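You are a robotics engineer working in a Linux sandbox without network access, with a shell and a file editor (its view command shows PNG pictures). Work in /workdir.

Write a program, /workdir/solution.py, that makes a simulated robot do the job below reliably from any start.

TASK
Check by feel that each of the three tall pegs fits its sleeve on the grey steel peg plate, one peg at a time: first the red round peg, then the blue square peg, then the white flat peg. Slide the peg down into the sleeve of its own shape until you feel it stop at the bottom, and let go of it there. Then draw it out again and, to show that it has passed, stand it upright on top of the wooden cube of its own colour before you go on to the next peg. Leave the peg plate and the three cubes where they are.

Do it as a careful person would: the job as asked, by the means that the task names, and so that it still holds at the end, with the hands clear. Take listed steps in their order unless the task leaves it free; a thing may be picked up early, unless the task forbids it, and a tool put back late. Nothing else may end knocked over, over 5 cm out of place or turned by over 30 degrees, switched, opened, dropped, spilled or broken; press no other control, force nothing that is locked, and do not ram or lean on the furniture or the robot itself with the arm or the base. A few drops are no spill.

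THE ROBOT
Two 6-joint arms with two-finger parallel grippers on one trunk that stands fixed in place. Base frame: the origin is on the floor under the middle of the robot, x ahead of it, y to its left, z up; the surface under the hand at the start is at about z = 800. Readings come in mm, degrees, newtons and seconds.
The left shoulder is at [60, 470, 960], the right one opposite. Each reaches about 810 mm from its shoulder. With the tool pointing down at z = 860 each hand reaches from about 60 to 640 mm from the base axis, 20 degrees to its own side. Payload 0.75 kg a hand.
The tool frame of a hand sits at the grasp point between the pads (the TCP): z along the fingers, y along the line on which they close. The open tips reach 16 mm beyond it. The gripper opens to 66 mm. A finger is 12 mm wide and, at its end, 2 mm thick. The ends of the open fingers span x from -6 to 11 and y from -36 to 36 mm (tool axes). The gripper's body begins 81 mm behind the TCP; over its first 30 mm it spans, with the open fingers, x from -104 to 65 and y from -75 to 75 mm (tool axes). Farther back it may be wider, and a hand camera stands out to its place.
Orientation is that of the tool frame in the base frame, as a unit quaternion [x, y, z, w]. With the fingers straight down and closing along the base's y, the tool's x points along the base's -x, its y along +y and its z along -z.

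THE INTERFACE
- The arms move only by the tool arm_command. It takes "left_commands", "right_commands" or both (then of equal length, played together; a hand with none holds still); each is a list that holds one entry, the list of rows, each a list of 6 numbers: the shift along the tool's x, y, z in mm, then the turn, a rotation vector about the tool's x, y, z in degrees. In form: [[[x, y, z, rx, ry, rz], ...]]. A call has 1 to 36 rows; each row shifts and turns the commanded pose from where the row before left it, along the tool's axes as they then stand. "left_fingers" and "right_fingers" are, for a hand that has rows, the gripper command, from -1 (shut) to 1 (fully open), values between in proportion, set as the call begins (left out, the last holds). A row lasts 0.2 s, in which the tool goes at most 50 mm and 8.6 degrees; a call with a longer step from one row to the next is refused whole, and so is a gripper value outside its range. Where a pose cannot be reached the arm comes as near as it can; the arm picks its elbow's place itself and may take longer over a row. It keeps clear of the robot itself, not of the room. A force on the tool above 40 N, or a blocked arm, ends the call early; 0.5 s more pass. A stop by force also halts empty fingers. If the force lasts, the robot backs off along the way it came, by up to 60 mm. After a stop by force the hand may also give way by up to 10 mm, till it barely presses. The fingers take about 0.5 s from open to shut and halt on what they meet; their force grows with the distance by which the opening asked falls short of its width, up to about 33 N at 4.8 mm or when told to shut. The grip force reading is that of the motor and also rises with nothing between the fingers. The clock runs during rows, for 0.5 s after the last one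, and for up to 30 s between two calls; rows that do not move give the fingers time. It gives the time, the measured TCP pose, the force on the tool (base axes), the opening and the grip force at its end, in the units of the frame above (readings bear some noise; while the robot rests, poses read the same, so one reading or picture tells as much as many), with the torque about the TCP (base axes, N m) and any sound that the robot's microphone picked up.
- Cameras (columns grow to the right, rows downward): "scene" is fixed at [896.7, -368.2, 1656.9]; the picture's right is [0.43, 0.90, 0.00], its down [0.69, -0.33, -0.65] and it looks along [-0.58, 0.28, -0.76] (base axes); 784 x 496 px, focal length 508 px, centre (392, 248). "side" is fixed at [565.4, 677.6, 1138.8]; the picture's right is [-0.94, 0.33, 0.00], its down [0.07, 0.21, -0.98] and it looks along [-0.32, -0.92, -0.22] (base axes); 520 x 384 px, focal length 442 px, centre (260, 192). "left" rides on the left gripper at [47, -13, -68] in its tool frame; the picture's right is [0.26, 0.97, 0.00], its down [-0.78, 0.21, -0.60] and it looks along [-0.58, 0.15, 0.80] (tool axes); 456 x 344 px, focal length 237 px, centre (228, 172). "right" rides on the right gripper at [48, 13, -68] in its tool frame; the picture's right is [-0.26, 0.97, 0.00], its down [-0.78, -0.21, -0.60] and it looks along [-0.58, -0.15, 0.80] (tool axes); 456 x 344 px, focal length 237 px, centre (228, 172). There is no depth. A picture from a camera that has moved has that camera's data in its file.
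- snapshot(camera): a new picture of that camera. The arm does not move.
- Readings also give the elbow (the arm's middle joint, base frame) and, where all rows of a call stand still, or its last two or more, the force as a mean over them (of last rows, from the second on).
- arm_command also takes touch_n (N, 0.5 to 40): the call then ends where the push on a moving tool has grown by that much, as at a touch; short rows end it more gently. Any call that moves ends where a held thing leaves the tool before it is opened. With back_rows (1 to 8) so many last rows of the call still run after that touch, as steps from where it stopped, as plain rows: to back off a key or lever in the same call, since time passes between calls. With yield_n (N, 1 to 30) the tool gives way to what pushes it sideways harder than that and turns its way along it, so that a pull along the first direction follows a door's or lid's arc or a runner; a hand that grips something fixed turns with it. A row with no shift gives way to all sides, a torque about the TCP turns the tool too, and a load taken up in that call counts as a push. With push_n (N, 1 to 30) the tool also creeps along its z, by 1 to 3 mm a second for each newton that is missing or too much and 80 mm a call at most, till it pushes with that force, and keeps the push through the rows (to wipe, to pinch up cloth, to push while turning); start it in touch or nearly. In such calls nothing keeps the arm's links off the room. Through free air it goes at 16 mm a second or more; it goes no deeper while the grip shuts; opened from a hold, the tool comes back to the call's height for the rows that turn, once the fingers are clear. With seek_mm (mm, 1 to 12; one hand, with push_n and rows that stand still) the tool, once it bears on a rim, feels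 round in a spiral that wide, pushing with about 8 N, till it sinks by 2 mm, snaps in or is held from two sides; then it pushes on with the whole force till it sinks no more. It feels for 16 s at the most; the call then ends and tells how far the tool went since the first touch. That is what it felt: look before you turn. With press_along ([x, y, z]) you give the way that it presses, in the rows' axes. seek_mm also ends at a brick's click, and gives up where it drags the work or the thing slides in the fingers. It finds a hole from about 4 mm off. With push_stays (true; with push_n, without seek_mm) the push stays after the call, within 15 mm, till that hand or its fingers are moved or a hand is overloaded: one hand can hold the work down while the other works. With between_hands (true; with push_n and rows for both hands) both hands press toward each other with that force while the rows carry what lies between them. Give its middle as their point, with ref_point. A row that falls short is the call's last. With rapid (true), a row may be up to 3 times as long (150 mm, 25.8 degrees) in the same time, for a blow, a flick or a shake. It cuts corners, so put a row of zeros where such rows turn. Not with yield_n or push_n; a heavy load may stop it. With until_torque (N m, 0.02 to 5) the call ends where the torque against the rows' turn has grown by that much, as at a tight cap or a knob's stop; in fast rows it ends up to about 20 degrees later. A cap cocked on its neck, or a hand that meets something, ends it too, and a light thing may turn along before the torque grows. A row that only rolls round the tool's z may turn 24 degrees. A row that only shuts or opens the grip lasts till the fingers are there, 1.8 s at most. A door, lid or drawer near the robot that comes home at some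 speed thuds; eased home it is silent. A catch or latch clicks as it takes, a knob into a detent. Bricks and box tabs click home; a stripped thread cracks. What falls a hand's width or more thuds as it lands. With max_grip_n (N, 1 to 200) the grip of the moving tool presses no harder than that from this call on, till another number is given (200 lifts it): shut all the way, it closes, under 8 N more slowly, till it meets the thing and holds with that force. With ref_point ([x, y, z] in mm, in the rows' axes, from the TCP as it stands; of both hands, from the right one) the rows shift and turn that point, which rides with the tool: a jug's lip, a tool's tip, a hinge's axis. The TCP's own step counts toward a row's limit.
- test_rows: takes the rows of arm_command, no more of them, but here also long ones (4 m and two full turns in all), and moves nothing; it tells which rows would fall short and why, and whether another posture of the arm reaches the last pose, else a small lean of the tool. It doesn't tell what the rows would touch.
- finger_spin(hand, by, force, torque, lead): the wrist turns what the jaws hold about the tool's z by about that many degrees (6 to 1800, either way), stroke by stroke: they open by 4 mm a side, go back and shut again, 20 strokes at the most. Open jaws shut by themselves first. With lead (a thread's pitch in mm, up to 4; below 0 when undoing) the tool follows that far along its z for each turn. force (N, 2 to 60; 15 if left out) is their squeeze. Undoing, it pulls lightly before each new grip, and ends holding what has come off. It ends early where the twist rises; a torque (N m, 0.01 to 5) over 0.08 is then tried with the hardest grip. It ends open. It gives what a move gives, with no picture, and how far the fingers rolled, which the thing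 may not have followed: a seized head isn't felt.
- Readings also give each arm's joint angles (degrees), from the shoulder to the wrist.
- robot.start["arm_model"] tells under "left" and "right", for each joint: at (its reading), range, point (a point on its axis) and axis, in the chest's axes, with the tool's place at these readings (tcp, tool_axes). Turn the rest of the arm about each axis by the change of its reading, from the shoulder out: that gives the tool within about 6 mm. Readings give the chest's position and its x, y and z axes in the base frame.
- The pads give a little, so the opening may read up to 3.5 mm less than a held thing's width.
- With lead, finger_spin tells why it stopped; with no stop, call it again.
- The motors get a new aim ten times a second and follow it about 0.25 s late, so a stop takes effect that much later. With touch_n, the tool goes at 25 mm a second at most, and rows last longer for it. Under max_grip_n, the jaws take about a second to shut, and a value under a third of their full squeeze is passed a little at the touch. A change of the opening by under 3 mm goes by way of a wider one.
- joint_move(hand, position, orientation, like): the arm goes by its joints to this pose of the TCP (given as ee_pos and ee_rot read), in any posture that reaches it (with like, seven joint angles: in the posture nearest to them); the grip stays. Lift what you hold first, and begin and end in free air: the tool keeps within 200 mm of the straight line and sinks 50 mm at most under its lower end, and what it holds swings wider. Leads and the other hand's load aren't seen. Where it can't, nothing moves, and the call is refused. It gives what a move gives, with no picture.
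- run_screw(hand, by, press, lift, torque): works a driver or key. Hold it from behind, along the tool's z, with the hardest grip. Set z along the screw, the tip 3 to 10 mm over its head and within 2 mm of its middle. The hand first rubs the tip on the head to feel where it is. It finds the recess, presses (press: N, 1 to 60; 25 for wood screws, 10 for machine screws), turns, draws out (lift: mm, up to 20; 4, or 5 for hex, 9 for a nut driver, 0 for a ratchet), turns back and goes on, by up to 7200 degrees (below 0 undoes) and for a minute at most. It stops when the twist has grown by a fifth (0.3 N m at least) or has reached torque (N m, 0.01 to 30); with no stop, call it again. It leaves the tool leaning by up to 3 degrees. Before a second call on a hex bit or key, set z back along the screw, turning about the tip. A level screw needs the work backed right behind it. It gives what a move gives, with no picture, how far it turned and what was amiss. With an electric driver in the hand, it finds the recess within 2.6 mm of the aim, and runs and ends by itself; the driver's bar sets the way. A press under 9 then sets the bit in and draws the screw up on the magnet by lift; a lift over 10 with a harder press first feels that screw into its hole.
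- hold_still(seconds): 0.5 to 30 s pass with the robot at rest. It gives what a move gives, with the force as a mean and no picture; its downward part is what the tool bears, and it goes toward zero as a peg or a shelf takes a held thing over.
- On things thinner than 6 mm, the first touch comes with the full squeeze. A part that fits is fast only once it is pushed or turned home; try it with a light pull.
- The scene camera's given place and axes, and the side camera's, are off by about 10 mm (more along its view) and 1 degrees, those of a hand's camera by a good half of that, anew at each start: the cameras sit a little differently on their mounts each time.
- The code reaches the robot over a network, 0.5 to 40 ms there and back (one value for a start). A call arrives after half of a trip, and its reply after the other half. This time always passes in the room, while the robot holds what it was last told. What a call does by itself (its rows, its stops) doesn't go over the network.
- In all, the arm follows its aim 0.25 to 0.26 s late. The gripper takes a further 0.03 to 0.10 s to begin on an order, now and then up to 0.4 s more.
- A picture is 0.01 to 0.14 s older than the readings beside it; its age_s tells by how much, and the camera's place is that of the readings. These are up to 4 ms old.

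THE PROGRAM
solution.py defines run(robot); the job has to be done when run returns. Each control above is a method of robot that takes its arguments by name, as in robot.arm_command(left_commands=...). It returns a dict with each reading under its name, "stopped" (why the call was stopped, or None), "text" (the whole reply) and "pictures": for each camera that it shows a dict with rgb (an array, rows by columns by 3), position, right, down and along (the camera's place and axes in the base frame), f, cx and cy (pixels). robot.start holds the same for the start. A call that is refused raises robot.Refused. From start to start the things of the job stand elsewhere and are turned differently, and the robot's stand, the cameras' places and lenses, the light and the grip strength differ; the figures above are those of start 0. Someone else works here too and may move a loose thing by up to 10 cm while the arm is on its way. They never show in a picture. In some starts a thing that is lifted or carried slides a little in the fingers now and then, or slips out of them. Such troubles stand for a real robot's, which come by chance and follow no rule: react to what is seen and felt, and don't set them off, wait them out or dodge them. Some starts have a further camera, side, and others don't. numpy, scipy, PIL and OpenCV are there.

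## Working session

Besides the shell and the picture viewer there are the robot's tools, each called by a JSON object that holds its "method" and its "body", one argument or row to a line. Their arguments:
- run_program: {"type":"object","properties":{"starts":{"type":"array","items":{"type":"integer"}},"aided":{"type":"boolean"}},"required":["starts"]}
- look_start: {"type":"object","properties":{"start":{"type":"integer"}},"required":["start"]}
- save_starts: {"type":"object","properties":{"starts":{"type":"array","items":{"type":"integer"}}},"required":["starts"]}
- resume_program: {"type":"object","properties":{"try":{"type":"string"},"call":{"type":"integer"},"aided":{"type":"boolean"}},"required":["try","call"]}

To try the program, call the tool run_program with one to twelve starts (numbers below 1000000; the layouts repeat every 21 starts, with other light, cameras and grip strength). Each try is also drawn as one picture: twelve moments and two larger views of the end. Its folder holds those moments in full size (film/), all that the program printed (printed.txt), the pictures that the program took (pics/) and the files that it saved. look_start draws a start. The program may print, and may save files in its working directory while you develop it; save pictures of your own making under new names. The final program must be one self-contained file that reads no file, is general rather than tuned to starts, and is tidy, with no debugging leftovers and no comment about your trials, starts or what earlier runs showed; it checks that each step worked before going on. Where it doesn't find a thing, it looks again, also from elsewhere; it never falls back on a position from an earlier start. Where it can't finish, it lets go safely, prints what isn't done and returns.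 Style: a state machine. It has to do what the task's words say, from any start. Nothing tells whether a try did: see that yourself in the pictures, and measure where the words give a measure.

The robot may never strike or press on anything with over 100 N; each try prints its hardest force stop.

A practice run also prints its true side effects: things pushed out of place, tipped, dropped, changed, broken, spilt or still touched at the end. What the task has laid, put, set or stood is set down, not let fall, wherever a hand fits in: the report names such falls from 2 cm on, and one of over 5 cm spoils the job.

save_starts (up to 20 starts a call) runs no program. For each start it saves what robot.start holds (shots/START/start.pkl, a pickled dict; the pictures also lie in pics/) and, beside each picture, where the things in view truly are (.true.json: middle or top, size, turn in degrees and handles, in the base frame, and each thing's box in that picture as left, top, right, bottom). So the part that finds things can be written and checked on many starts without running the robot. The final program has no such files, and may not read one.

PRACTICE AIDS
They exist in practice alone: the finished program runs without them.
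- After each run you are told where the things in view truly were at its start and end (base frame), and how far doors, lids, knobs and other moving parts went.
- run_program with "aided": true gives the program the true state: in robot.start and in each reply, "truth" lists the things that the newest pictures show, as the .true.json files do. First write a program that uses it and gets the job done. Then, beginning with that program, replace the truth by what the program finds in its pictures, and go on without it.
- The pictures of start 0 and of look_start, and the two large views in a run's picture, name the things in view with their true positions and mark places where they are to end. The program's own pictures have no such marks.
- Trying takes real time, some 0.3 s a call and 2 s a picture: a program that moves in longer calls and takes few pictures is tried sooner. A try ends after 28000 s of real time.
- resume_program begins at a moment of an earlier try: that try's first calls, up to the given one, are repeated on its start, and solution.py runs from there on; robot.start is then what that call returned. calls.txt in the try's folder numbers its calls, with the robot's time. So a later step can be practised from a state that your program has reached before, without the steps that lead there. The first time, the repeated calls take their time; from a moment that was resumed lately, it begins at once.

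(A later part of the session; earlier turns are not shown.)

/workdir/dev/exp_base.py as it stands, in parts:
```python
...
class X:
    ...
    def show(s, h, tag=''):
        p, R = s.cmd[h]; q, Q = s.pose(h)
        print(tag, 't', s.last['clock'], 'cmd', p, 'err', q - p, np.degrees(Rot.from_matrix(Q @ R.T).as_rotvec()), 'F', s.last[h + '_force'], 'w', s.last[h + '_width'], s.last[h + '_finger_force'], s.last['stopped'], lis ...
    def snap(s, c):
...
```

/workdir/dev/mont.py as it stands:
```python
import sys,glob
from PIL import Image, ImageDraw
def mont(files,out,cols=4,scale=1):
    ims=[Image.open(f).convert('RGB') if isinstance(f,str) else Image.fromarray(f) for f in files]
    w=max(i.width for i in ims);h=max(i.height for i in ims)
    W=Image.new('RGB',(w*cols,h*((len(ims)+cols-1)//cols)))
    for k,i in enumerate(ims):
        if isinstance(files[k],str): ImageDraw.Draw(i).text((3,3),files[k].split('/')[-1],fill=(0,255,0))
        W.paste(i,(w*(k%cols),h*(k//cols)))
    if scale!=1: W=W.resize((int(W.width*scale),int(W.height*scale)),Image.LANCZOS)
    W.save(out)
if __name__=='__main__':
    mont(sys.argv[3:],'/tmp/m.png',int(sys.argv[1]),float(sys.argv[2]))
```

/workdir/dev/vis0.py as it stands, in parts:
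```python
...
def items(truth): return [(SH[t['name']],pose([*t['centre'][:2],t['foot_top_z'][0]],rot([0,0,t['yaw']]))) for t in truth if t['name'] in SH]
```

View /tmp/m.png

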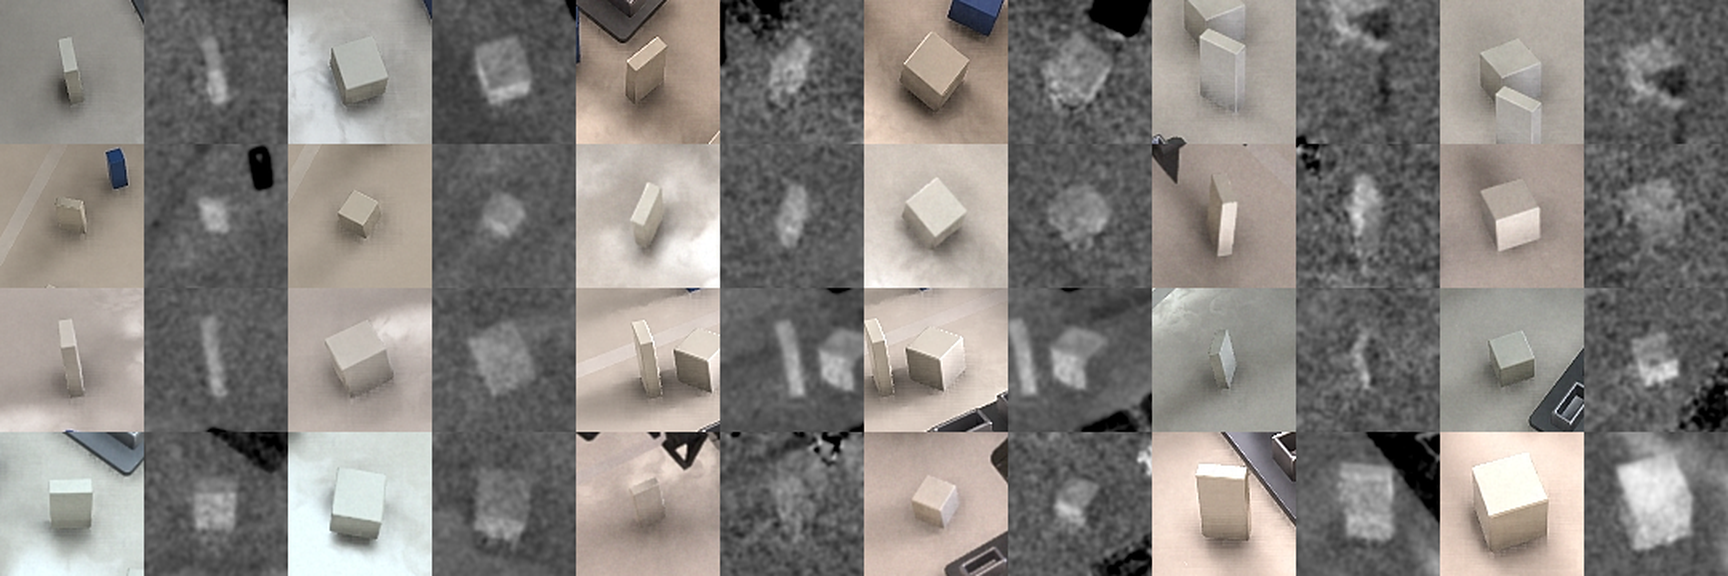

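```bash
cd /workdir && cat > src/a_head.py <<'E'
"""Try three pegs in their sleeves by feel and stand each on the cube of its colour.

Units are mm, degrees, newtons and seconds. A pose is a 4 x 4 matrix; a twist is a shift
followed by a rotation vector.
"""
import functools
import itertools
from dataclasses import dataclass

import cv2
import numpy as np
from scipy.spatial.transform import Rotation

# ---------------------------------------------------------------------------- geometry

inv = np.linalg.inv
norm = np.linalg.norm


def turn(x=0.0, y=0.0, z=0.0):
    return cv2.Rodrigues(np.radians([x, y, z]))[0]


def pose(place=(0, 0, 0), axes=None):
    matrix = np.eye(4)
    matrix[:3, 3] = place
    if axes is not None:
        matrix[:3, :3] = axes
    return matrix


def from_twist(twist):
    return pose(twist[:3], turn(*twist[3:]))


def to_twist(matrix):
    return np.r_[matrix[:3, 3], np.degrees(Rotation.from_matrix(matrix[:3, :3]).as_rotvec())]


def carry(matrix, points):
    return np.asarray(points) @ matrix[:3, :3].T + matrix[:3, 3]


def raised(matrix, height):
    return pose((0, 0, height)) @ matrix


def yaw_of(matrix):
    return np.degrees(np.arctan2(matrix[1, 0], matrix[0, 0]))


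def lean_of(matrix):
    return np.degrees(np.arccos(np.clip(matrix[2, 2], -1, 1)))


def unit(vectors):
    return vectors / np.maximum(norm(vectors, axis=-1, keepdims=True), 1e-9)


E
cat > src/b_shapes.py <<'E'
# ---------------------------------------------------------------------------- shapes

def rectangle(length, width, z, x=0.0, y=0.0):
    signs = np.array([[1, -1, 0], [1, 1, 0], [-1, 1, 0], [-1, -1, 0]])
    return signs * [length / 2, width / 2, 0] + [x, y, z]


def circle(radius, z, x=0.0, corners=24):
    angle = np.arange(corners) * 2 * np.pi / corners
    return np.c_[x + radius * np.cos(angle), radius * np.sin(angle), np.full(corners, z)]


def rounded(length, width, radius, z):
    arcs = np.roll(circle(radius, 0, corners=12), 3, axis=0)
    centres = rectangle(length - 2 * radius, width - 2 * radius, z)
    return np.vstack([centre + arcs[np.arange(3 * k, 3 * k + 4) % 12]
                      for k, centre in enumerate(centres)])


class Solid:
    """A convex body between two rings of corners."""

    def __init__(self, low, high):
        count = len(low)
        index = np.arange(count)
        next_low, next_high = np.roll(low, -1, axis=0), np.roll(high, -1, axis=0)
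        sides = unit(np.cross(next_low - low, high - low))
        self.corners = np.vstack([low, high])
        self.normals = np.vstack([sides, [0, 0, -1], [0, 0, 1]])
        self.levels = np.r_[(sides * low).sum(1), -low[0, 2], high[0, 2]]
        self.starts = np.vstack([low, high, low])
        self.ends = np.vstack([next_low, next_high, high])
        self.faces = np.c_[np.tile(index, 3),
                           np.r_[index * 0 + count, index * 0 + count + 1, (index - 1) % count]]
        self.sharp = np.r_[np.ones(2 * count, bool), np.full(count, count == 4)]

    def edges(self, eye):
        """Masks of the edges on the silhouette and of the creases inside it."""
        one, other = (self.normals @ eye > self.levels)[self.faces].T
        return one ^ other, one & other & self.sharp

    def hides(self, eye, points, margin):
        room = self.levels + margin - self.normals @ eye
        rate = (points - eye) @ self.normals.T
        share = room / np.where(abs(rate) < 1e-9, 1e-9, rate)
        enter = np.where(rate <= -1e-9, share, 0).max(1, initial=0)
        leave = np.where(rate > -1e-9, share, 1).min(1, initial=1)
        return enter < leave

    def distance(self, points):
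        return (points @ self.normals.T - self.levels).max(-1)


@dataclass(eq=False)
class Shape:
    look: str               # how its silhouette shows: red, blue, dark or any
    solids: list
    period: float = 360.0   # the turn about z that maps it onto itself; 0 if round
    rings: tuple = ()       # further lines: (corners, look, fewest and most px per mm)
    screens: tuple = ()     # solids that hide what lies behind them but are not matched


def box(length, width, low, high, x=0.0, y=0.0):
    return Solid(rectangle(length, width, low, x, y), rectangle(length, width, high, x, y))


def finger(side):
    wedge = Solid(rectangle(FG[0], FG[1], -42, FG[2], side * FG[1] / 2),
                  rectangle(FG[3], FG[4], FG[6], FG[5], side * FG[4] / 2))
    return Shape("dark", [wedge], screens=(box(46, 40, -60, -44, 8, side * 20),))

FG=[36,18,4.5,10,1.5,3,15]

TABLE_Z = 800.0
PEG_LENGTH = 75.0
CUBE_SIDE = 45.0
SLEEVE_FLOOR = 8.0
SLEEVE_TOP = 38.0
HALF = PEG_LENGTH / 2

SHAPES = {
    "plate": Shape(
        "dark", [Solid(rounded(220, 80, 8, 0), rounded(220, 80, 8, 8))],
        rings=((rectangle(32, 32, 38), "ridge", 0, 99),
               (rectangle(48, 22, 38, 70), "ridge", 0, 99),
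               (circle(14, 38, -70), "ridge", 0, 0.9),
               (circle(12, 36, -70), "any", 0.9, 99),
               (circle(16, 36, -70), "any", 0.9, 99)),
        screens=(Solid(circle(16, 8, -70), circle(16, 36, -70)),
                 box(36, 36, 8, 37), box(52, 26, 8, 37, 70))),
    "red cube": Shape("red", [box(45, 45, -22.5, 22.5)], 90),
    "blue cube": Shape("blue", [box(45, 45, -22.5, 22.5)], 90),
    "red peg": Shape("red", [Solid(circle(10.5, -HALF), circle(10.5, HALF))], 0),
    "blue peg": Shape("blue", [box(25, 25, -HALF, HALF)], 90),
    "white cube": Shape("any", [box(45, 45, -22.5, 22.5)], 90),
    "white peg": Shape("any", [box(41, 15, -HALF, HALF)], 180),
}
FINGERS = {side: finger(side) for side in (-1, 1)}


E
cat > src/c_vision.py <<'E'
# ---------------------------------------------------------------------------- pictures

LOOKS = ("any", "dark", "red", "blue", "ridge")
DIRECTIONS = 12


@functools.cache
def line_filter(direction, ridge):
    """A filter for a step or a bright line across the direction, and its peak footprint."""
    angle = np.pi * direction / DIRECTIONS
    y, x = np.mgrid[-6:7, -6:7]
    across = x * np.cos(angle) + y * np.sin(angle)
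    along = y * np.cos(angle) - x * np.sin(angle)
    width = 1.3 if ridge else 0.9
    bell = np.exp(-0.5 * (across / width) ** 2 - 0.5 * (along / 2.5) ** 2)
    kernel = bell * (1 - (across / width) ** 2 if ridge else across)
    kernel -= bell * kernel.sum() / bell.sum()
    footprint = (abs(along) < 0.6) & (abs(across) < 1.6)
    return np.float32(2 * kernel / abs(kernel).sum()), np.uint8(footprint)


class View:
    """One picture, prepared for matching the edges of shapes."""

    def __init__(self, picture):
        self.rgb = np.float32(picture["rgb"])
        self.height, self.width = self.rgb.shape[:2]
        self.focal = picture["f"]
        self.centre = np.array([picture["cx"], picture["cy"]]) - 0.5
        self.grey = self.rgb.mean(2)
        soft = cv2.GaussianBlur(self.rgb, (0, 0), 0.8)
        logs = np.log(soft + 8)
        tint = logs[..., ::2] - logs[..., 1:2]
        plain = (self.grey >= np.median(self.grey)) & (abs(tint).max(2) < 0.3)
        if plain.any():
            tint = tint - np.median(tint[plain], axis=0)
        self.tint = tint
        self.masks = {"red": (tint[..., 0] > 0.36) & (tint[..., 1] > -0.6 * tint[..., 0]),
                      "blue": (tint[..., 1] - tint[..., 0] > 0.42) & (tint[..., 1] > 0.2)}
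        self.grain = max(0.35, 1.48 * np.median(abs(
            cv2.filter2D(self.grey, -1, line_filter(0, False)[0])[(self.grey > 40) & (self.grey < 245)])))
        self.gaps = {}

    def pixels(self, points):
        return points[..., :2] / np.maximum(points[..., 2:], 1.0) * self.focal + self.centre

    def inside(self, pixels, border=3):
        return ((pixels >= border) & (pixels < [self.width - 1 - border, self.height - 1 - border])).all(-1)

    def flat_index(self, pixels):
        whole = np.rint(pixels).astype(np.int32)
        return whole[..., 1].clip(0, self.height - 1) * self.width + whole[..., 0].clip(0, self.width - 1)

    def gap_maps(self, look):
        """For each outward direction, the distance from every pixel to the next such edge."""
        if look not in self.gaps:
            if look in self.masks:
                source, least = np.float32(self.masks[look]), 0.4
            else:
                level = cv2.blur(self.grey, (5, 5))
                source = self.grey
                least = 3.5 * self.grain + level * {"any": 0.004, "dark": 0.15, "ridge": 0.08}[look]
            filters = [line_filter(k, look == "ridge") for k in range(DIRECTIONS)]
            answers = np.array([cv2.filter2D(source, -1, kernel) for kernel, _ in filters])
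            least = np.maximum(least, 0.8 * abs(answers).max(0))
            signed = look not in ("any", "ridge")
            maps = []
            for sign in (1, -1)[:1 + signed]:
                for answer, (_, footprint) in zip(answers, filters):
                    answer = abs(answer) if look == "any" else answer * (-sign if look in self.masks else sign)
                    edge = (answer > least) & (answer >= cv2.dilate(answer, footprint))
                    gap = cv2.distanceTransform(np.uint8(~edge), cv2.DIST_L2, 3)
                    gap[[0, -1]] = gap[:, [0, -1]] = 60
                    maps.append(np.uint8(4 * np.minimum(gap, 60)))
            self.gaps[look] = np.array(maps * (2 - signed)).reshape(2 * DIRECTIONS, -1)
        return self.gaps[look]

    def match(self, outline, pixels, blur):
        """How well each of many placings of the outline's points lies on edges, from 0 to 1."""
        angle = np.arctan2(outline.normals[:, 1], outline.normals[:, 0])
        direction = np.rint(angle * DIRECTIONS / np.pi).astype(int) % (2 * DIRECTIONS)
        index = self.flat_index(pixels)
        worth = np.float32(1 / (1 + (np.arange(256) / 4 / blur) ** 2))
        total = np.zeros(len(pixels))
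        for look in np.unique(outline.looks):
            chosen = outline.looks == look
            total += worth[self.gap_maps(LOOKS[look])[direction[chosen], index[:, chosen]]].sum(1)
        return total / len(angle)

    def edge_offsets(self, outline, reach):
        """Across each outline point: the way to the picture's edge, and how clear that edge is."""
        steps = np.arange(-reach - 3, reach + 3.1, 0.5)
        tangents = outline.normals[:, ::-1] * [1, -1]
        line = outline.pixels[:, None] + steps[:, None] * outline.normals[:, None]
        profile = np.mean([cv2.remap(self.rgb, np.float32(line + side * tangents[:, None]), None,
                                     cv2.INTER_LINEAR, borderMode=cv2.BORDER_REPLICATE)
                           for side in (-1, 0, 1)], axis=0)
        near = norm(outline.pixels[:, None] - outline.pixels, axis=2) < 5
        near = near & (outline.edges[:, None] == outline.edges)
        profile = np.float32(np.tensordot(near / near.sum(1, keepdims=True), profile, 1))
        slope = np.gradient(cv2.GaussianBlur(profile, (7, 1), 1.2), axis=1) * 5
        strength = np.sqrt((slope ** 2).mean(2))
        looks = np.array(LOOKS)[outline.looks]
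        strength[looks == "dark"] *= np.where(slope[looks == "dark"].sum(2) > 0, 1, 0.3)
        for colour, axis in (("red", [-1, 1, 0]), ("blue", [1, 0, -1])):
            fading = np.gradient(cv2.GaussianBlur(np.log(profile + 8), (9, 1), 2), axis=1) @ axis
            strength[looks == colour] *= np.where(fading[looks == colour] > 0.02, 1, 0.1)
        grey = profile.mean(2)
        ridge = 3 * (cv2.GaussianBlur(grey, (11, 1), 2.0) - cv2.GaussianBlur(grey, (21, 1), 4.0))
        strength[looks == "ridge"] = ridge[looks == "ridge"].clip(0)

        before, middle, after = strength[:, :-2], strength[:, 1:-1], strength[:, 2:]
        steps = steps[1:-1]
        peaks = (middle >= before) & (middle > after) & (abs(steps) <= reach)
        best = np.argmax(peaks * middle * np.exp(-(steps / reach) ** 2 * 1.5), axis=1)
        before, middle, after, found = (a[np.arange(len(best)), best] for a in (before, middle, after, peaks))
        offset = steps[best] + (0.25 * (after - before) / np.maximum(2 * middle - before - after, 1e-6)).clip(-0.3, 0.3)
        return offset, found * middle ** 4 / (middle ** 4 + (4 * self.grain + 1) ** 4)


class Outline:
    """Points on the edges of a shape that a camera sees; `place` is the shape's pose in the camera's frame."""

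    def __init__(self, view, shape, place, others=(), spacing=3.0):
        eye = inv(place)[:3, 3]
        scale = view.focal / max(place[2, 3], 30)
        parts = []
        for solid in shape.solids:
            silhouette, creases = solid.edges(eye)
            parts.append((solid.starts[silhouette], solid.ends[silhouette], shape.look))
            if shape.look != "dark":
                parts.append((solid.starts[creases], solid.ends[creases], "any"))
        parts += [(ring, np.roll(ring, -1, axis=0), look)
                  for ring, look, low, high in shape.rings if low <= scale < high]
        starts, ends = (np.vstack([part[k] for part in parts]) for k in (0, 1))
        looks = np.concatenate([np.full(len(part[0]), LOOKS.index(part[2])) for part in parts])

        first, last = carry(place, starts), carry(place, ends)
        run = view.pixels(last) - view.pixels(first)
        length = norm(run, axis=1).clip(0, 900) * (np.minimum(first[:, 2], last[:, 2]) > 5)
        ticks = np.arange(spacing / 2, length.sum(), spacing)
        edges = np.searchsorted(np.cumsum(length), ticks).clip(0, len(length) - 1)
        share = 1 - (np.cumsum(length)[edges] - ticks) / length[edges]
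        share = share * first[edges, 2] / (share * first[edges, 2] + (1 - share) * last[edges, 2])
        local = starts[edges] + share[:, None] * (ends - starts)[edges]
        points = carry(place, local)

        shown = view.inside(view.pixels(points))
        for solid in shape.screens:
            shown &= ~solid.hides(eye, local, -0.4)
        for other, other_place in others:
            back = inv(other_place)
            for solid in (*other.solids, *other.screens):
                shown &= ~solid.hides(back[:3, 3], carry(back, points), 0.8)
        self.shown = shown.mean() if len(shown) else 0.0
        self.local, self.points, self.edges = local[shown], points[shown], edges[shown]
        self.looks = looks[self.edges]
        self.pixels = view.pixels(self.points)
        normals = unit(run[self.edges, ::-1] * [1, -1])
        inward = view.pixels(0.99 * self.points + 0.01 * carry(place, shape.solids[0].corners.mean(0))) - self.pixels
        self.normals = normals * np.where((normals * inward).sum(1) > 0, -1, 1)[:, None]
        self.axes, self.focal = place[:3, :3], view.focal

    def __len__(self):
        return len(self.edges)

    def motion(self):
        """How each point's pixel moves with a twist of the shape: points x 2 x 6."""
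        spins = np.radians(np.cross(np.eye(3), self.local[:, None]))
        moves = np.concatenate([np.broadcast_to(np.eye(3), spins.shape), spins], axis=1) @ self.axes.T
        depth = self.points[:, None, 2:]
        flow = (moves[..., :2] - moves[..., 2:] * self.points[:, None, :2] / depth) * self.focal / depth
        return flow.transpose(0, 2, 1)


@dataclass
class Sighting:
    place: np.ndarray        # the fitted pose in the camera's frame
    information: np.ndarray  # what the edges tell about a twist from there
    pull: np.ndarray         # information times the twist that the edges ask for
    support: float           # the share of the shown outline that lies on edges
    points: int
    surprise: float          # distance from the expected pose, in standard deviations


def rough_fit(view, shape, place, spread, others):
    """The twist that lays the outline on edges, by a narrowing random search within `spread`."""
    random = np.random.default_rng(0)
    prior = inv(spread)
    twist = np.zeros(6)
    for stage in range(2):
        outline = Outline(view, shape, place @ from_twist(twist), others, 5.0)
        if len(outline) < 6:
            break
        motion = np.float32(outline.motion())
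        effect = np.einsum("nai,naj->ij", motion, motion) / len(outline)
        scatter = np.sqrt(np.trace(effect @ spread))
        if scatter < 1.0:
            break
        blur = max(2.0, scatter / 3) if stage == 0 else 2.0
        crowd, jitter = twist[None], 2.5 * spread if stage == 0 else inv(prior + effect / 9)
        while blur > 0.9:
            noise = random.standard_normal((900, 6)) @ np.linalg.cholesky(jitter).T
            crowd = np.vstack([crowd, crowd[random.integers(len(crowd), size=900)] + noise])
            pixels = outline.pixels + np.tensordot(np.float32(crowd - twist), motion, (1, 2))
            score = view.match(outline, pixels, blur) - 0.003 * ((crowd @ prior) * crowd).sum(1)
            crowd = crowd[np.argsort(-score)[:30]]
            jitter = inv(2 * prior + effect / (0.6 * blur) ** 2)
            blur *= 0.75
        twist = crowd[0]
    return twist


def fit(view, shape, place, spread, others=()):
    """Fit a shape that is expected at `place` with the covariance `spread`; None if too little shows."""
    spread = spread + 1e-4 * np.eye(6)
    prior = inv(spread)
    twist = rough_fit(view, shape, place, spread, others)
    for reach in (4, 3, 2.5, 2, 2):
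        fitted = place @ from_twist(twist)
        outline = Outline(view, shape, fitted, others)
        if len(outline) < 10:
            return None
        offset, clarity = view.edge_offsets(outline, reach)
        rows = np.einsum("na,nai->ni", outline.normals, outline.motion())
        variance = 0.3 ** 2 + (0.15 * view.focal / outline.points[:, 2]) ** 2
        variance *= 2 + np.bincount(outline.edges)[outline.edges] / 5
        step = np.zeros(6)
        for _ in range(4):
            miss = offset - rows @ step
            weight = clarity / variance / (1 + (miss / (0.4 * reach)) ** 2) ** 2
            information, pull = rows.T @ (rows * weight[:, None]), rows.T @ (weight * offset)
            step = np.linalg.solve(information + prior, pull - prior @ twist)
        twist = to_twist(from_twist(twist) @ from_twist(step))
    support = np.mean(clarity / (1 + (miss / 1.0) ** 4))
    return Sighting(fitted, information, pull, support, len(outline), np.sqrt(twist @ prior @ twist))


E
cat > dev/lib.py <<'E'
import glob,pickle,json,sys,time
for _f in sorted(glob.glob('/workdir/src/*.py')): exec(compile(open(_f).read(),_f,'exec'))
from mont import mont
np.set_printoptions(precision=2, suppress=True, linewidth=200)
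def campose(p):
    R=np.c_[p['right'],p['down'],p['along']]; u,_,v=np.linalg.svd(R); return pose(p['position'],u@v)
def toolpose(d,h): return pose(d[h+'_ee_pos'],Rotation.from_quat(d[h+'_ee_rot']).as_matrix())
TN={'peg plate':'plate','red round peg':'red peg','blue square peg':'blue peg','white flat peg':'white peg','red wooden block':'red cube','blue wooden block':'blue cube','white wooden block':'white cube'}
def truths(T):
    return {TN[t['name']]:pose([*t['centre'][:2],t['foot_top_z'][0] if 'plate' in t['name'] else np.mean(t['foot_top_z'])],turn(z=t['yaw'])) for t in T if t['name'] in TN}
def shot(s):
    return pickle.load(open(f'/workdir/shots/{s}/start.pkl','rb')),truths(json.load(open(f'/workdir/shots/{s}/pics/000_scene.true.json'))['things'])
def draw(view,items,scale=2,img=None,col=(0,255,0)):
    if img is None: img=cv2.resize(view.rgb,None,fx=scale,fy=scale,interpolation=cv2.INTER_CUBIC).clip(0,255).astype(np.uint8)
    for i,(sh,M) in enumerate(items):
        o=Outline(view,sh,M,items[:i]+items[i+1:])
        for u in (o.pixels+.5)*scale-.5: 
            u=np.rint(u).astype(int); img[u[1]:u[1]+1+(scale>1),u[0]:u[0]+1+(scale>1)]=col
    return img
E
cat > /tmp/a.py <<'E'
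import sys; sys.path.insert(0,'dev')
from lib import *
import lib
def jaws(w,G):
    S=[];B=[]
    for sd in (-1,1):
        S.append(Solid(rectangle(G[0],G[1],-40,G[2],sd*(G[1]/2+w/2+G[7])),rectangle(G[3],G[4],G[6],G[5],sd*(G[4]/2+w/2+G[8]))))
        B.append(box(46,40,-60,-45,8,sd*(20+w/2)))
    return [Shape('dark',[s],screens=(b,)) for s,b in zip(S,B)]
G=np.array([35,18,4.5,10,1.5,3,15,0,0.])
D=[]
for s in range(20):
    d,_=shot(s)
    for h in ('left','right'):
        D.append([[(View(d['pictures'][h]),d[h+'_width'])],inv(campose(d['pictures'][h]))@toolpose(d,h),None])
for r in (1,11,7):
    L=pickle.load(open(f'runs/003_start{r}/log.pkl','rb'))
    S=[l for l in L if l[0]=='snap' and l[1]=='left']
    D[2*r][0]+=[(View(l[2]['pictures']['left']),l[3]['left_width']) for l in S[22:27]]
sp=np.diag([3,3,3,.7,.7,.7])**2
for d in D:
    v,w=d[0][0]; M=d[1]; P=sp
    for sh in jaws(w,G)[::1 if M[0,3]>0 and 0 else 1]:
        f=fit(v,sh,M,P); M=f.place; P=inv(inv(P)+f.information*.02)
    v.gaps={}
    d[2]=M
for it in range(12):
    n=9+6*len(D); A=np.zeros((n,n)); b=np.zeros(n); res=[]
    reach=6 if it<5 else 3
    for k,d in enumerate(D):
        ix=np.r_[0:9,9+6*k:15+6*k]; rr=[]
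        for v,w in d[0]:
            for i,sh in enumerate(jaws(w,G)):
                o=Outline(v,sh,d[2]); off,c=v.edge_offsets(o,reach)
                so=sh.solids[0]; sil=so.edges(inv(d[2])[:3,3])[0]
                a0,b0=so.starts[sil][o.edges],so.ends[sil][o.edges]; t=(norm(o.local-a0,axis=1)/norm(b0-a0,axis=1))[:,None]
                J=[]
                for j in range(9):
                    s2=jaws(w,G+np.eye(9)[j]*.01)[i].solids[0]
                    P=s2.starts[sil][o.edges]*(1-t)+s2.ends[sil][o.edges]*t
                    J.append(((v.pixels(carry(d[2],P))-o.pixels)*o.normals).sum(1)/.01)
                J=np.c_[np.array(J).T,np.einsum('na,nai->ni',o.normals,o.motion())]
                wt=c/(1+(off/(reach/3))**2)/2
                A[np.ix_(ix,ix)]+=J.T@(J*wt[:,None]); b[ix]+=J.T@(wt*off); rr+=list(abs(off))
        res.append(np.mean(rr))
        t=to_twist(inv(d[1])@d[2]); A[np.ix_(ix[9:],ix[9:])]+=inv(sp); b[ix[9:]]-=inv(sp)@t
    A[:9,:9]+=np.eye(9)*.5
    x=np.linalg.solve(A,b); G+=x[:9]
    for k,d in enumerate(D): d[2]=d[2]@from_twist(x[9+6*k:15+6*k])
    print(G,np.median(res).round(2),np.max(res).round(2))
E=np.array([to_twist(d[1]@inv(d[2])) for d in D]); print(E[::2].mean(0),E[1::2].mean(0),E.std(0)); print(np.array(res))
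o=[draw(v,[(s,d[2]) for s in jaws(w,G)],1) for d in (D[2],D[14]) for v,w in d[0][1:]]+[draw(d[0][0][0],[(s,d[2]) for s in jaws(66,G)],1) for d in [D[i] for i in np.argsort(res)[-2:]]]
mont(o,'/tmp/m.png',4)
E
time python3 /tmp/a.py
```

```text
[35.28 20.4   3.98  9.74  1.6   5.07 13.27  1.76 -0.16] 1.18 2.0
[36.21 20.54  2.95  9.76  1.73  5.34 12.3   3.09 -0.25] 0.66 1.61
[37.43 19.96  1.96  9.79  1.8   5.33 11.56  4.15 -0.25] 0.3 1.45
[38.31 19.72  1.27  9.82  1.78  5.25 11.35  4.8  -0.19] 0.21 1.43
[38.86 19.6   0.9   9.85  1.74  5.17 11.44  5.15 -0.15] 0.14 1.54
[39.01 19.47  0.87  9.89  1.72  4.94 11.95  5.18  0.02] 0.12 1.01
[39.07 19.43  0.83  9.9   1.7   4.91 12.    5.2   0.03] 0.11 0.95
[39.08 19.4   0.85  9.91  1.7   4.9  12.07  5.19  0.04] 0.11 0.92
[39.15 19.41  0.81  9.89  1.71  4.95 11.97  5.24  0.01] 0.11 0.93
[39.21 19.36  0.78  9.9   1.7   4.95 11.96  5.3   0.03] 0.11 0.94
[39.16 19.34  0.79  9.9   1.72  4.91 11.96  5.29  0.07] 0.11 0.98
[39.15 19.47  0.82  9.9   1.73  4.92 12.11  5.24  0.06] 0.11 0.43
[ 0.29  2.27 -0.31 -0.07  0.06  0.06] [-0.85  1.77 -4.78 -0.07 -0.14  0.04] [2.97 3.96 7.79 0.36 0.36 0.33]
[0.08 0.1  0.17 0.1  0.12 0.13 0.13 0.11 0.12 0.11 0.08 0.1  0.16 0.07 0.21 0.1  0.07 0.09 0.17 0.12 0.15 0.1  0.42 0.11 0.07 0.08 0.11 0.16 0.43 0.09 0.11 0.07 0.1  0.09 0.11 0.1  0.12 0.07 0.09
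 0.16]
real	0m14.590s
user	0m25.468s
sys	0m0.474s
```

View /tmp/m.png

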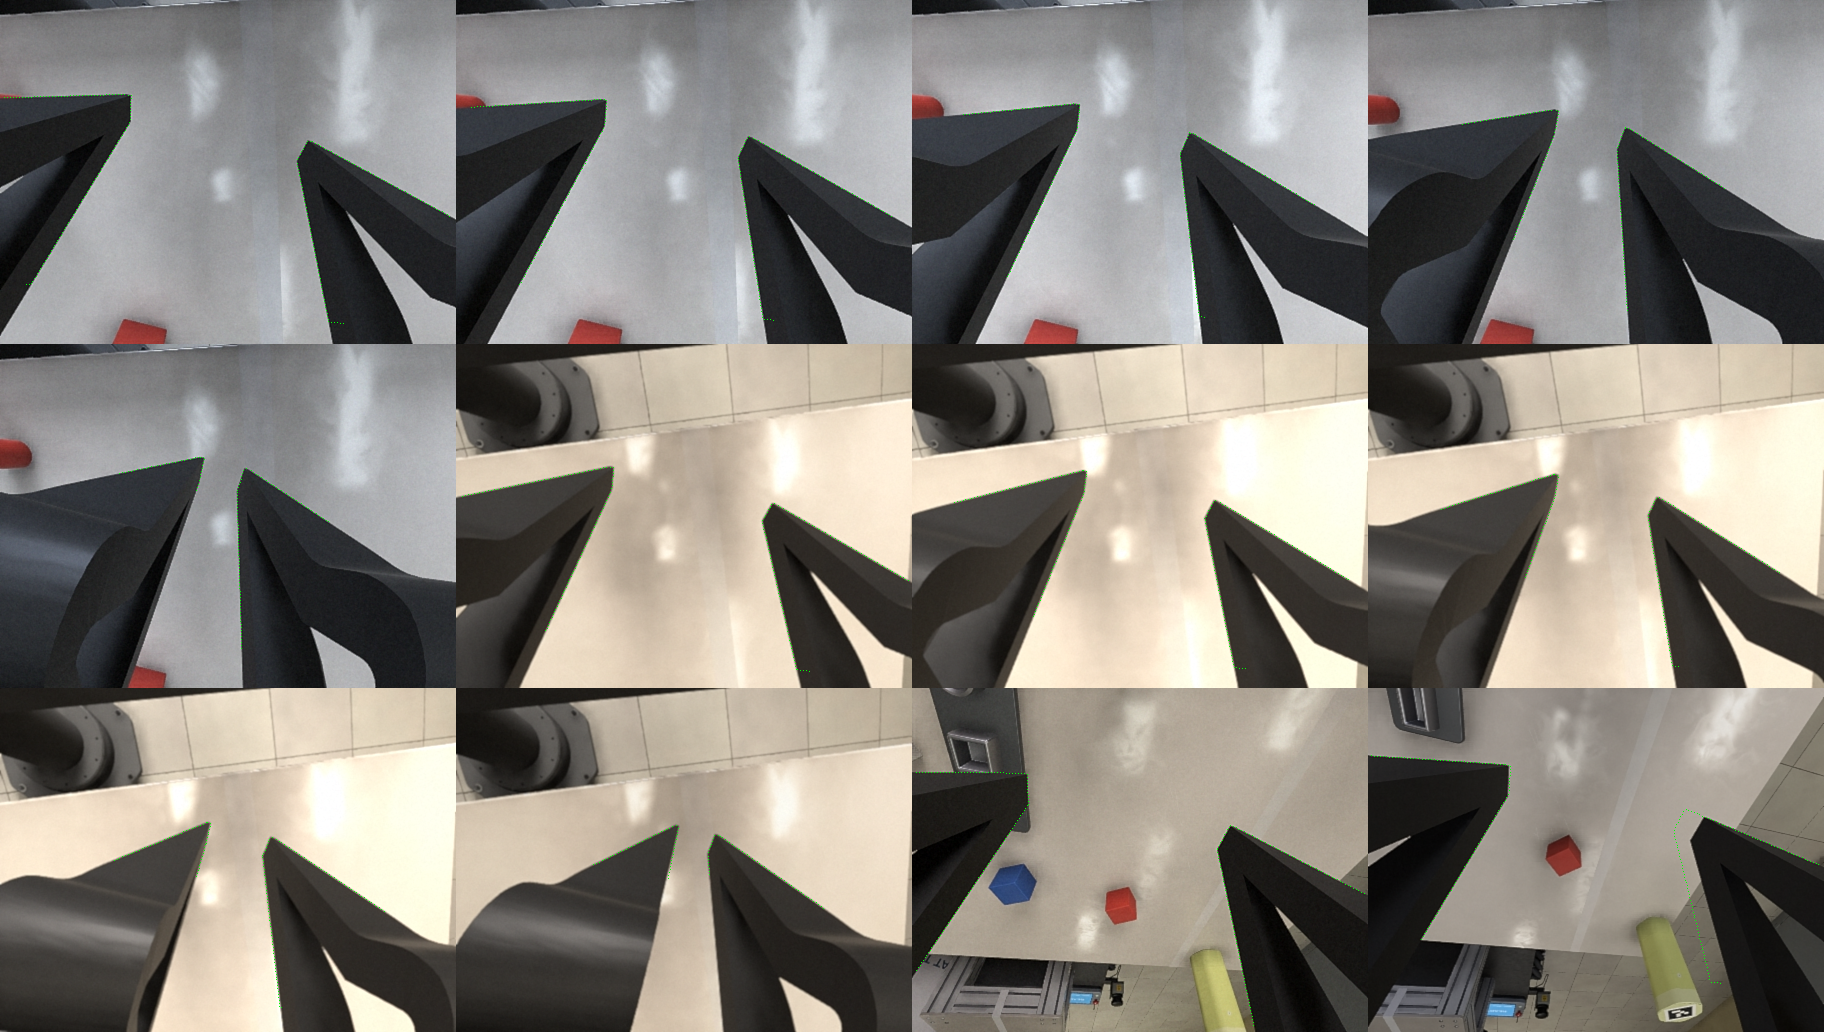

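```bash
cd /workdir && python3 - <<'E'
import re
s=open('src/b_shapes.py').read()
a=s.index('def finger(side)'); b=s.index('TABLE_Z')
s=s[:a]+'''@functools.cache
def jaws(opening):
    """The two fingers in the tool frame."""
    wedges, roots = [], []
    for side in (-1, 1):
        tip, waist, knuckle, bulge, root = (
            rectangle(length, thickness, z, x, side * (opening / 2 + recess + thickness / 2))
            for z, x, length, recess, thickness in FINGER_SECTIONS)
        wedges.append(Solid(waist, tip))
        roots += [Solid(bulge, knuckle), Solid(root, bulge)]
    return Shape("dark", wedges, screens=tuple(roots))


# z, middle and length along x, distance from the gripping plane, thickness
FINGER_SECTIONS = ((15.6, 4.9, 9.9, 0.05, 1.7), (-36.5, 0.8, 39.2, 5.2, 19.5),
                   (-34, 0.9, 41, 3.8, 21.5), (-48, 4, 56, 5, 38), (-66, 3, 58, 6, 38))
'''+s[b:]
s=s.replace("FINGERS = {side: finger(side) for side in (-1, 1)}\n","")
open('src/b_shapes.py','w').write(s)
s=open('src/c_vision.py').read()
s=s.replace("solid.ends[silhouette], shape.look))","solid.ends[silhouette], shape.look))")
s=s.replace('''        looks = np.concatenate([np.full(len(part[0]), LOOKS.index(part[2])) for part in parts])
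''','''        counts = [len(part[0]) for part in parts]
        looks = np.repeat([LOOKS.index(part[2]) for part in parts], counts)
        middles = np.repeat([(part[0] + part[1]).sum(0) / max(2 * len(part[0]), 1) for part in parts], counts, axis=0)
''')
s=s.replace("carry(place, shape.solids[0].corners.mean(0))","carry(place, middles[self.edges])")
open('src/c_vision.py','w').write(s)
E
cat > dev/calib.py <<'E'
import sys; sys.path.insert(0,'dev')
from lib import *
def jac(f,n):
    M=inv(f(np.zeros(n))); return np.array([to_twist(M@f(e*.01))/.01 for e in np.eye(n)]).T
def solve_cam(v,C0,P,things,extra):
    x=np.zeros(6); ms=[]; Pi=inv(P); info=[]
    for n in SHAPES:
        if n not in things: continue
        f=lambda d,n=n: inv(C0@from_twist(x+d))@things[n]
        H=jac(f,6); oth=extra+[(SHAPES[m],f(np.zeros(6),m)) for m in things if m!=n]
        s=fit(v,SHAPES[n],f(np.zeros(6)),H@P@H.T+np.diag([.4,.4,.1,.1,.1,.3])**2,oth)
        if s is None: continue
        info.append('%s %.2f/%d/%.1f'%(n,s.support,s.points,s.surprise))
        if s.support<.55: continue
        ms.append((f,s))
        for it in range(2):
            A=Pi.copy(); b=-Pi@x
            for f2,s2 in ms:
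                H=jac(f2,6); K=inv(np.eye(6)+s2.information@np.diag([.4,.4,.1,.05,.05,.2])**2)
                A+=H.T@K@s2.information@H; b+=H.T@K@(s2.pull+s2.information@to_twist(inv(f2(np.zeros(6)))@s2.place))
            x+=np.linalg.solve(A,b)
        P=inv(A)
    return C0@from_twist(x),P,info
if __name__=='__main__':
  out=[];ims=[]
  for r in sys.argv[1:]:
    L=pickle.load(open(f'runs/{r}/log.pkl','rb')); st=L[0][1]; T=truths(st['truth'])
    mounts={}
    for h in ('left','right'):
        M0=inv(toolpose(st,h))@campose(st['pictures'][h]); v=View(st['pictures'][h]); H=jac(lambda d:inv(M0@from_twist(d)),6)
        s=fit(v,jaws(st[h+'_width']),inv(M0),H@np.diag([3.5,3.5,8,.5,.5,.5])**2@H.T); mounts[h]=inv(s.place); print(r,h,'mount',to_twist(inv(M0)@mounts[h]),s.support)
    for l in L:
        if l[0]!='snap': continue
        T.update(truths(l[2]['truth'])); h=l[1]; d=l[3]
        if h=='scene' or d[h+'_width']<60: continue
        v=View(l[2]['pictures'][h]); Tt=toolpose(d,h); C0=Tt@mounts[h]
        H=jac(lambda e:Tt@from_twist(e)@mounts[h],6)
        ex=[(jaws(d[h+'_width']),inv(mounts[h]))]
        C,P,info=solve_cam(v,C0,H@np.diag([6,6,6,2.5,2.5,2.5])**2@H.T,T,ex)
        e=to_twist(inv(Tt)@C@inv(mounts[h])); Hi=inv(H); Pt=Hi@P@Hi.T
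        if r.endswith(('t0','t11')) : print(h[0],np.array(d[h+'_joint angles']).round().astype(int),e.round(1),np.sqrt(np.trace(Pt[3:,3:])).round(1),' '.join(i.split()[-1][:4] for i in info))
        out.append((r,h,d[h+'_joint angles'],Tt,e,Pt,d))
        ims.append(draw(v,ex+[(SHAPES[n],inv(C)@T[n]) for n in T],2))
  pickle.dump(out,open('/tmp/cal.pkl','wb'))
  mont([ims[i] for i in (2,8,30,70)],'/tmp/m.png',2)
E
export OMP_NUM_THREADS=1; time python3 dev/calib.py 002_start0 003_start1 003_start11 003_start16 003_start7
```

```text
002_start0 left mount [ 3.16 -5.67 -2.45  0.11 -0.09 -0.38] 0.9993434797913503
002_start0 right mount [  2.84  -4.07 -10.12   0.37  -0.05  -0.34] 0.9995428258878025
r [51 12  0 90  0 78 51] [-1.2  0.4 -1.5 -1.9  1.7  2.6] 0.2 0.92 0.94 0.79 0.84
r [ 54  12   0 103   0  65  54] [ 0.8  1.4  0.6 -1.4  1.   2.9] 0.2 0.79 0.99 0.83 0.92
r [ 52  17   0 103   0  60  52] [ 0.3  0.8  1.3 -1.4  1.2  3.1] 0.2 0.72 1.00 0.93 0.86
r [45 25  0 90  0 65 45] [-1.5 -0.1  0.3 -2.3  1.3  2.8] 0.2 0.86 0.71
r [39 34  0 73  0 72 40] [-1.6 -0.2  0.1 -2.1  1.4  2.6] 0.2 0.89 0.58 0.58
r [ 39  34   0  72   0  75 -50] [-3.2  1.  -0.5 -0.6 -1.1  2.4] 0.2 0.87 0.84 0.73
r [ 42  20   0  90   0  71 -48] [-4.7  0.4 -0.2 -1.2 -0.3  2.6] 0.3 0.87
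r [ 52  40   0  65 -18  99 -37] [-2.5  2.   2.7 -1.8 -1.4  1.6] 0.2 0.92 0.67
r [ 38  18   0 101  20  51 -63] [-4.1 -2.   0.2 -0.9 -0.6  2.9] 0.3 0.71 0.48
r [ 52  17   0 102 -20  51  63] [-0.9 -1.6  1.2 -1.4  1.4  3.4] 0.2 0.91 0.60 0.56
r [ 59  16   0 112 -54  44  96] [ 0.6 -4.4  2.9 -0.4  1.7  3.3] 0.1 0.82 0.76 1.00 0.68 0.59
r [37 40  0 65 18 99 36] [-1.   0.9 -0.8 -2.3  1.1  1.7] 0.3 0.86
r [ 45  24   0  86   0  71 134] [-2.7 -1.6  0.4  0.8  2.9  2.9] 0.2 0.84 0.83 0.57
r [45 24  0 86  0 72 45] [-0.8 -0.2  1.  -2.3  0.9  2.5] 0.2 0.88 0.76
003_start1 left mount [ 3.7   0.52  5.02  0.03  0.24 -0.24] 0.9951841490594271
003_start1 right mount [ 1.59  0.19 -6.81 -0.26 -0.2   0.08] 0.9997125372414081
003_start11 left mount [ 4.24 -0.48 15.75 -0.24 -0.31 -0.34] 0.9816700476625015
003_start11 right mount [ 0.03  1.47 -3.77 -0.47 -0.23  0.49] 0.9809028637029926
l [ 77  41   0  56 -29  85  95] [-4.1 -5.9 -4.5  0.5 -4.8  3.6] 0.2 0.66 0.88 0.66 0.64
l [62 48  0 36 -3 96 87] [-3.4 -3.1  1.2 -0.6 -4.4  2.3] 0.1 0.70 0.83 0.67 1.00 0.69
l [61 36  0 65 -8 74 48] [-5.7 -0.9  0.6 -3.1 -2.7  4.4] 0.2 0.73 0.59 0.74
l [ 42  51   0  37  15  93 -92] [-3.1  3.   6.1  2.   6.4  2.6] 0.2 0.71 0.69 0.60
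l [ 44  11   0 107  23  43 -49] [ 3.  -1.6  6.2 -0.8  2.6  6.3] 0.1 0.68 0.94 0.71 0.75 0.78
l [ 43  20   0  75  10  78 -57] [-4.   6.4  2.3 -0.5  5.4  4. ] 0.2 0.76 0.58 0.67 0.67 0.53
l [ 60  44   0  33   0 103  62] [-8.7 -3.4  1.5 -3.2 -2.8  2. ] 0.2 0.80 0.74 0.54 0.78
l [ 45  15   0  88   9  64 -31] [-1.   2.5 -1.3 -3.1  3.5  5.3] 0.2 0.80 0.90 0.80 0.83
l [ 47  35   0  46   2  97 -58] [-4.   7.1  1.6 -0.5  4.9  2.6] 0.2 0.87 0.58 0.79 0.65 0.60
l [63 42  0 47 -4 90 76] [-3.3 -2.1  2.  -1.7 -4.5  3. ] 0.2 0.70 0.95 0.61 0.76
l [60 51  0 33 -8 94 75] [-6.7 -3.8  1.1 -2.2 -3.7  2.6] 0.2 0.85 0.67 0.57 0.76
l [ 45   3   0 116  23  39 -45] [ 2.5 -1.7 -0.5 -1.2  3.1  6.7] 0.2 0.82 0.41 0.96 0.85 0.69
l [ 52  14   0 103  12  42 -29] [ 1.5 -1.2  5.5 -1.7  1.7  6.3] 0.1 0.72 0.87 0.91 0.84 0.68
l [ 72  16   0  99 -35  50  73] [-4.2 -5.6 -1.5 -0.7 -3.5  6.1] 0.1 0.61 0.77 0.70 0.93 0.67 0.57
l [59 26  0 73 -2 76 18] [-6.8  4.7 -0.5 -3.5 -0.1  4.5] 0.1 0.72 0.83 0.65 0.92 0.69 0.60
l [58 19  0 94 -1 51  4] [-1.5 -0.   0.1 -4.   0.5  6.4] 0.2 0.63 0.88 0.89 0.76
l [ 59  12   0 102  -3  47   7] [-1.4  2.4  4.9 -2.1 -0.1  6.1] 0.2 0.67 0.81 0.71 0.73
l [ 32  37   0  52  22  90 -89] [0.3 2.3 7.  1.5 5.1 2.9] 0.2 0.67 0.70 0.98 0.76 0.81
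l [51 23  0 86  1 54 -3] [-3.6 -3.4  0.2 -5.8  1.6  6.3] 0.2 0.65 0.01 0.60 0.49 0.64
l [ 55  44   0  38   0 103  -5] [-5.3  5.6  0.8 -3.6  1.4  2.5] 0.1 0.77 1.00 0.86 0.69 0.73
l [ 62   9   0 103 -12  49  29] [-3.5 -1.5 -2.7 -3.6 -1.2  6.4] 0.2 0.68 0.30 0.23 0.94 0.76 0.74
l [ 55  46   0  40   9  91 110] [-4.4 -4.   2.5  0.4 -4.2  2.8] 0.2 0.70 0.68 0.90
l [ 17   4   0 116  -1  86  -3] [ 0.  0. -0. -0.  0.  0.] 4.3 
l [ 17   4   0 116  -1  86  -4] [-0.  0. -0.  0. -0.  0.] 4.3 
r [ 49  38   0  51   4  90 -69] [ 1.3 -3.5  0.9 -1.7  3.3 -0.1] 0.2 0.89 0.85 0.97 0.90 0.82
r [ 53  24   0  86   6  59 -24] [ 1.2 -0.7  0.4  2.   3.3 -1.2] 0.2 0.76 0.88 0.71
r [ 48  46   0  44   6  88 -77] [ 1.8 -1.1  2.7 -1.7  3.  -0.1] 0.2 0.83 0.83 0.77
r [ 66  47   0  43 -27  90 -93] [ 5.1 -0.3  0.6 -2.3  1.7 -0.2] 0.2 0.86 0.97 0.66
r [ 70  36   0  61 -17  81  76] [-7.7 -3.5  0.5  1.9 -1.5 -0.1] 0.2 0.68 0.68 0.93 0.68 0.29
r [ 38  46   0  47  22  89 -95] [-0.7  0.4  2.3 -2.6  3.7  0.2] 0.2 0.75 0.78 0.78
r [ 50  34   0  58   1  88 -21] [-0.9 -5.1 -1.4  1.4  3.2  0. ] 0.2 0.92 0.76 0.88 0.76
r [ 47  37   0  55   4  85 -51] [-0.8 -3.4  0.2 -0.3  4.1 -0.2] 0.2 0.91 0.76 0.76
r [ 52  15   0 102   6  41 -14] [ 0.7 -0.4  0.2  1.6  2.7 -1.8] 0.2 0.78 0.84 0.87 0.76
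r [ 56  50   0  34  -6  98 -70] [ 4.2 -3.   1.6 -1.6  2.3 -0. ] 0.2 0.82 1.00 0.86 0.94
r [58 37  0 62 -3 79 34] [-2.6 -5.4  1.8  2.7  0.  -0.4] 0.1 0.70 0.92 0.66 0.65 0.70
r [ 48  30   0  74   8  68 -39] [ 0.1 -1.2 -0.7  1.1  4.  -1. ] 0.2 0.90 0.93 0.70 0.79
r [ 52  32   0  69   3  74 -31] [ 1.  -4.7  0.3  0.5  2.9 -0.7] 0.2 0.90 0.90 0.82 0.88
r [ 52  32   0  70   2  72 -14] [-0.9 -3.2 -0.9  2.2  3.2 -0.6] 0.2 0.82 0.75 0.78
r [ 41  41   0  40  11  98 -85] [-0.2 -0.9  0.6 -2.   3.3  0.6] 0.1 0.93 0.98 0.69 0.88 0.77
r [58 24  0 88 -7 52 22] [-2.2 -3.8  1.4  2.5  1.2 -1.4] 0.1 0.66 0.82 0.78 0.65
r [59 28  0 62  0 89 19] [-3.3 -5.3 -0.4  2.9  1.2 -0. ] 0.1 0.86 0.82 0.80 1.00 0.73 0.78 0.62
r [ 49  24   0  80   8  70 -44] [ 1.5 -4.4  0.6 -0.5  3.5 -0.7] 0.2 0.82 0.80 0.91 0.62
r [ 50  26   0  69   5  80 -46] [-1.2 -6.6 -1.3 -0.9  4.4 -0.4] 0.2 0.92 0.77 0.87 0.70
r [ 47  45   0  44  22  87 100] [-8.   0.7  2.2  2.  -2.   0.6] 0.2 0.86 0.82 0.70
r [ 49  60   0  12  17 115  50] [-4.  -4.3 -1.4  2.1 -0.8  1.1] 0.2 0.84 0.63 0.93 0.69
r [ 46  34   0  63  13  67 175] [-1.8  3.7  4.8 -2.  -2.7 -0.8] 0.2 0.92 0.95 0.75
r [ 86   6   0 107  33  47 129] [ 0. -0. -0. -0.  0.  0.] 4.3 
r [ 86   6   0 107  33  47 129] [ 0. -0. -0. -0.  0.  0.] 4.3 
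003_start16 left mount [-0.63 -2.73 -1.76 -0.24 -0.33 -0.3 ] 0.9992376832165185
003_start16 right mount [-1.78 -1.3  -5.76 -0.27 -0.36 -0.36] 0.9976912888276382
003_start7 left mount [-3.19 -6.22 -4.16  0.43  0.25  0.51] 0.9486316344169436
003_start7 right mount [-4.17  2.15  1.33  0.    0.    0.11] 0.9984375203005055
real	1m18.368s
user	1m17.509s
sys	0m1.020s
```

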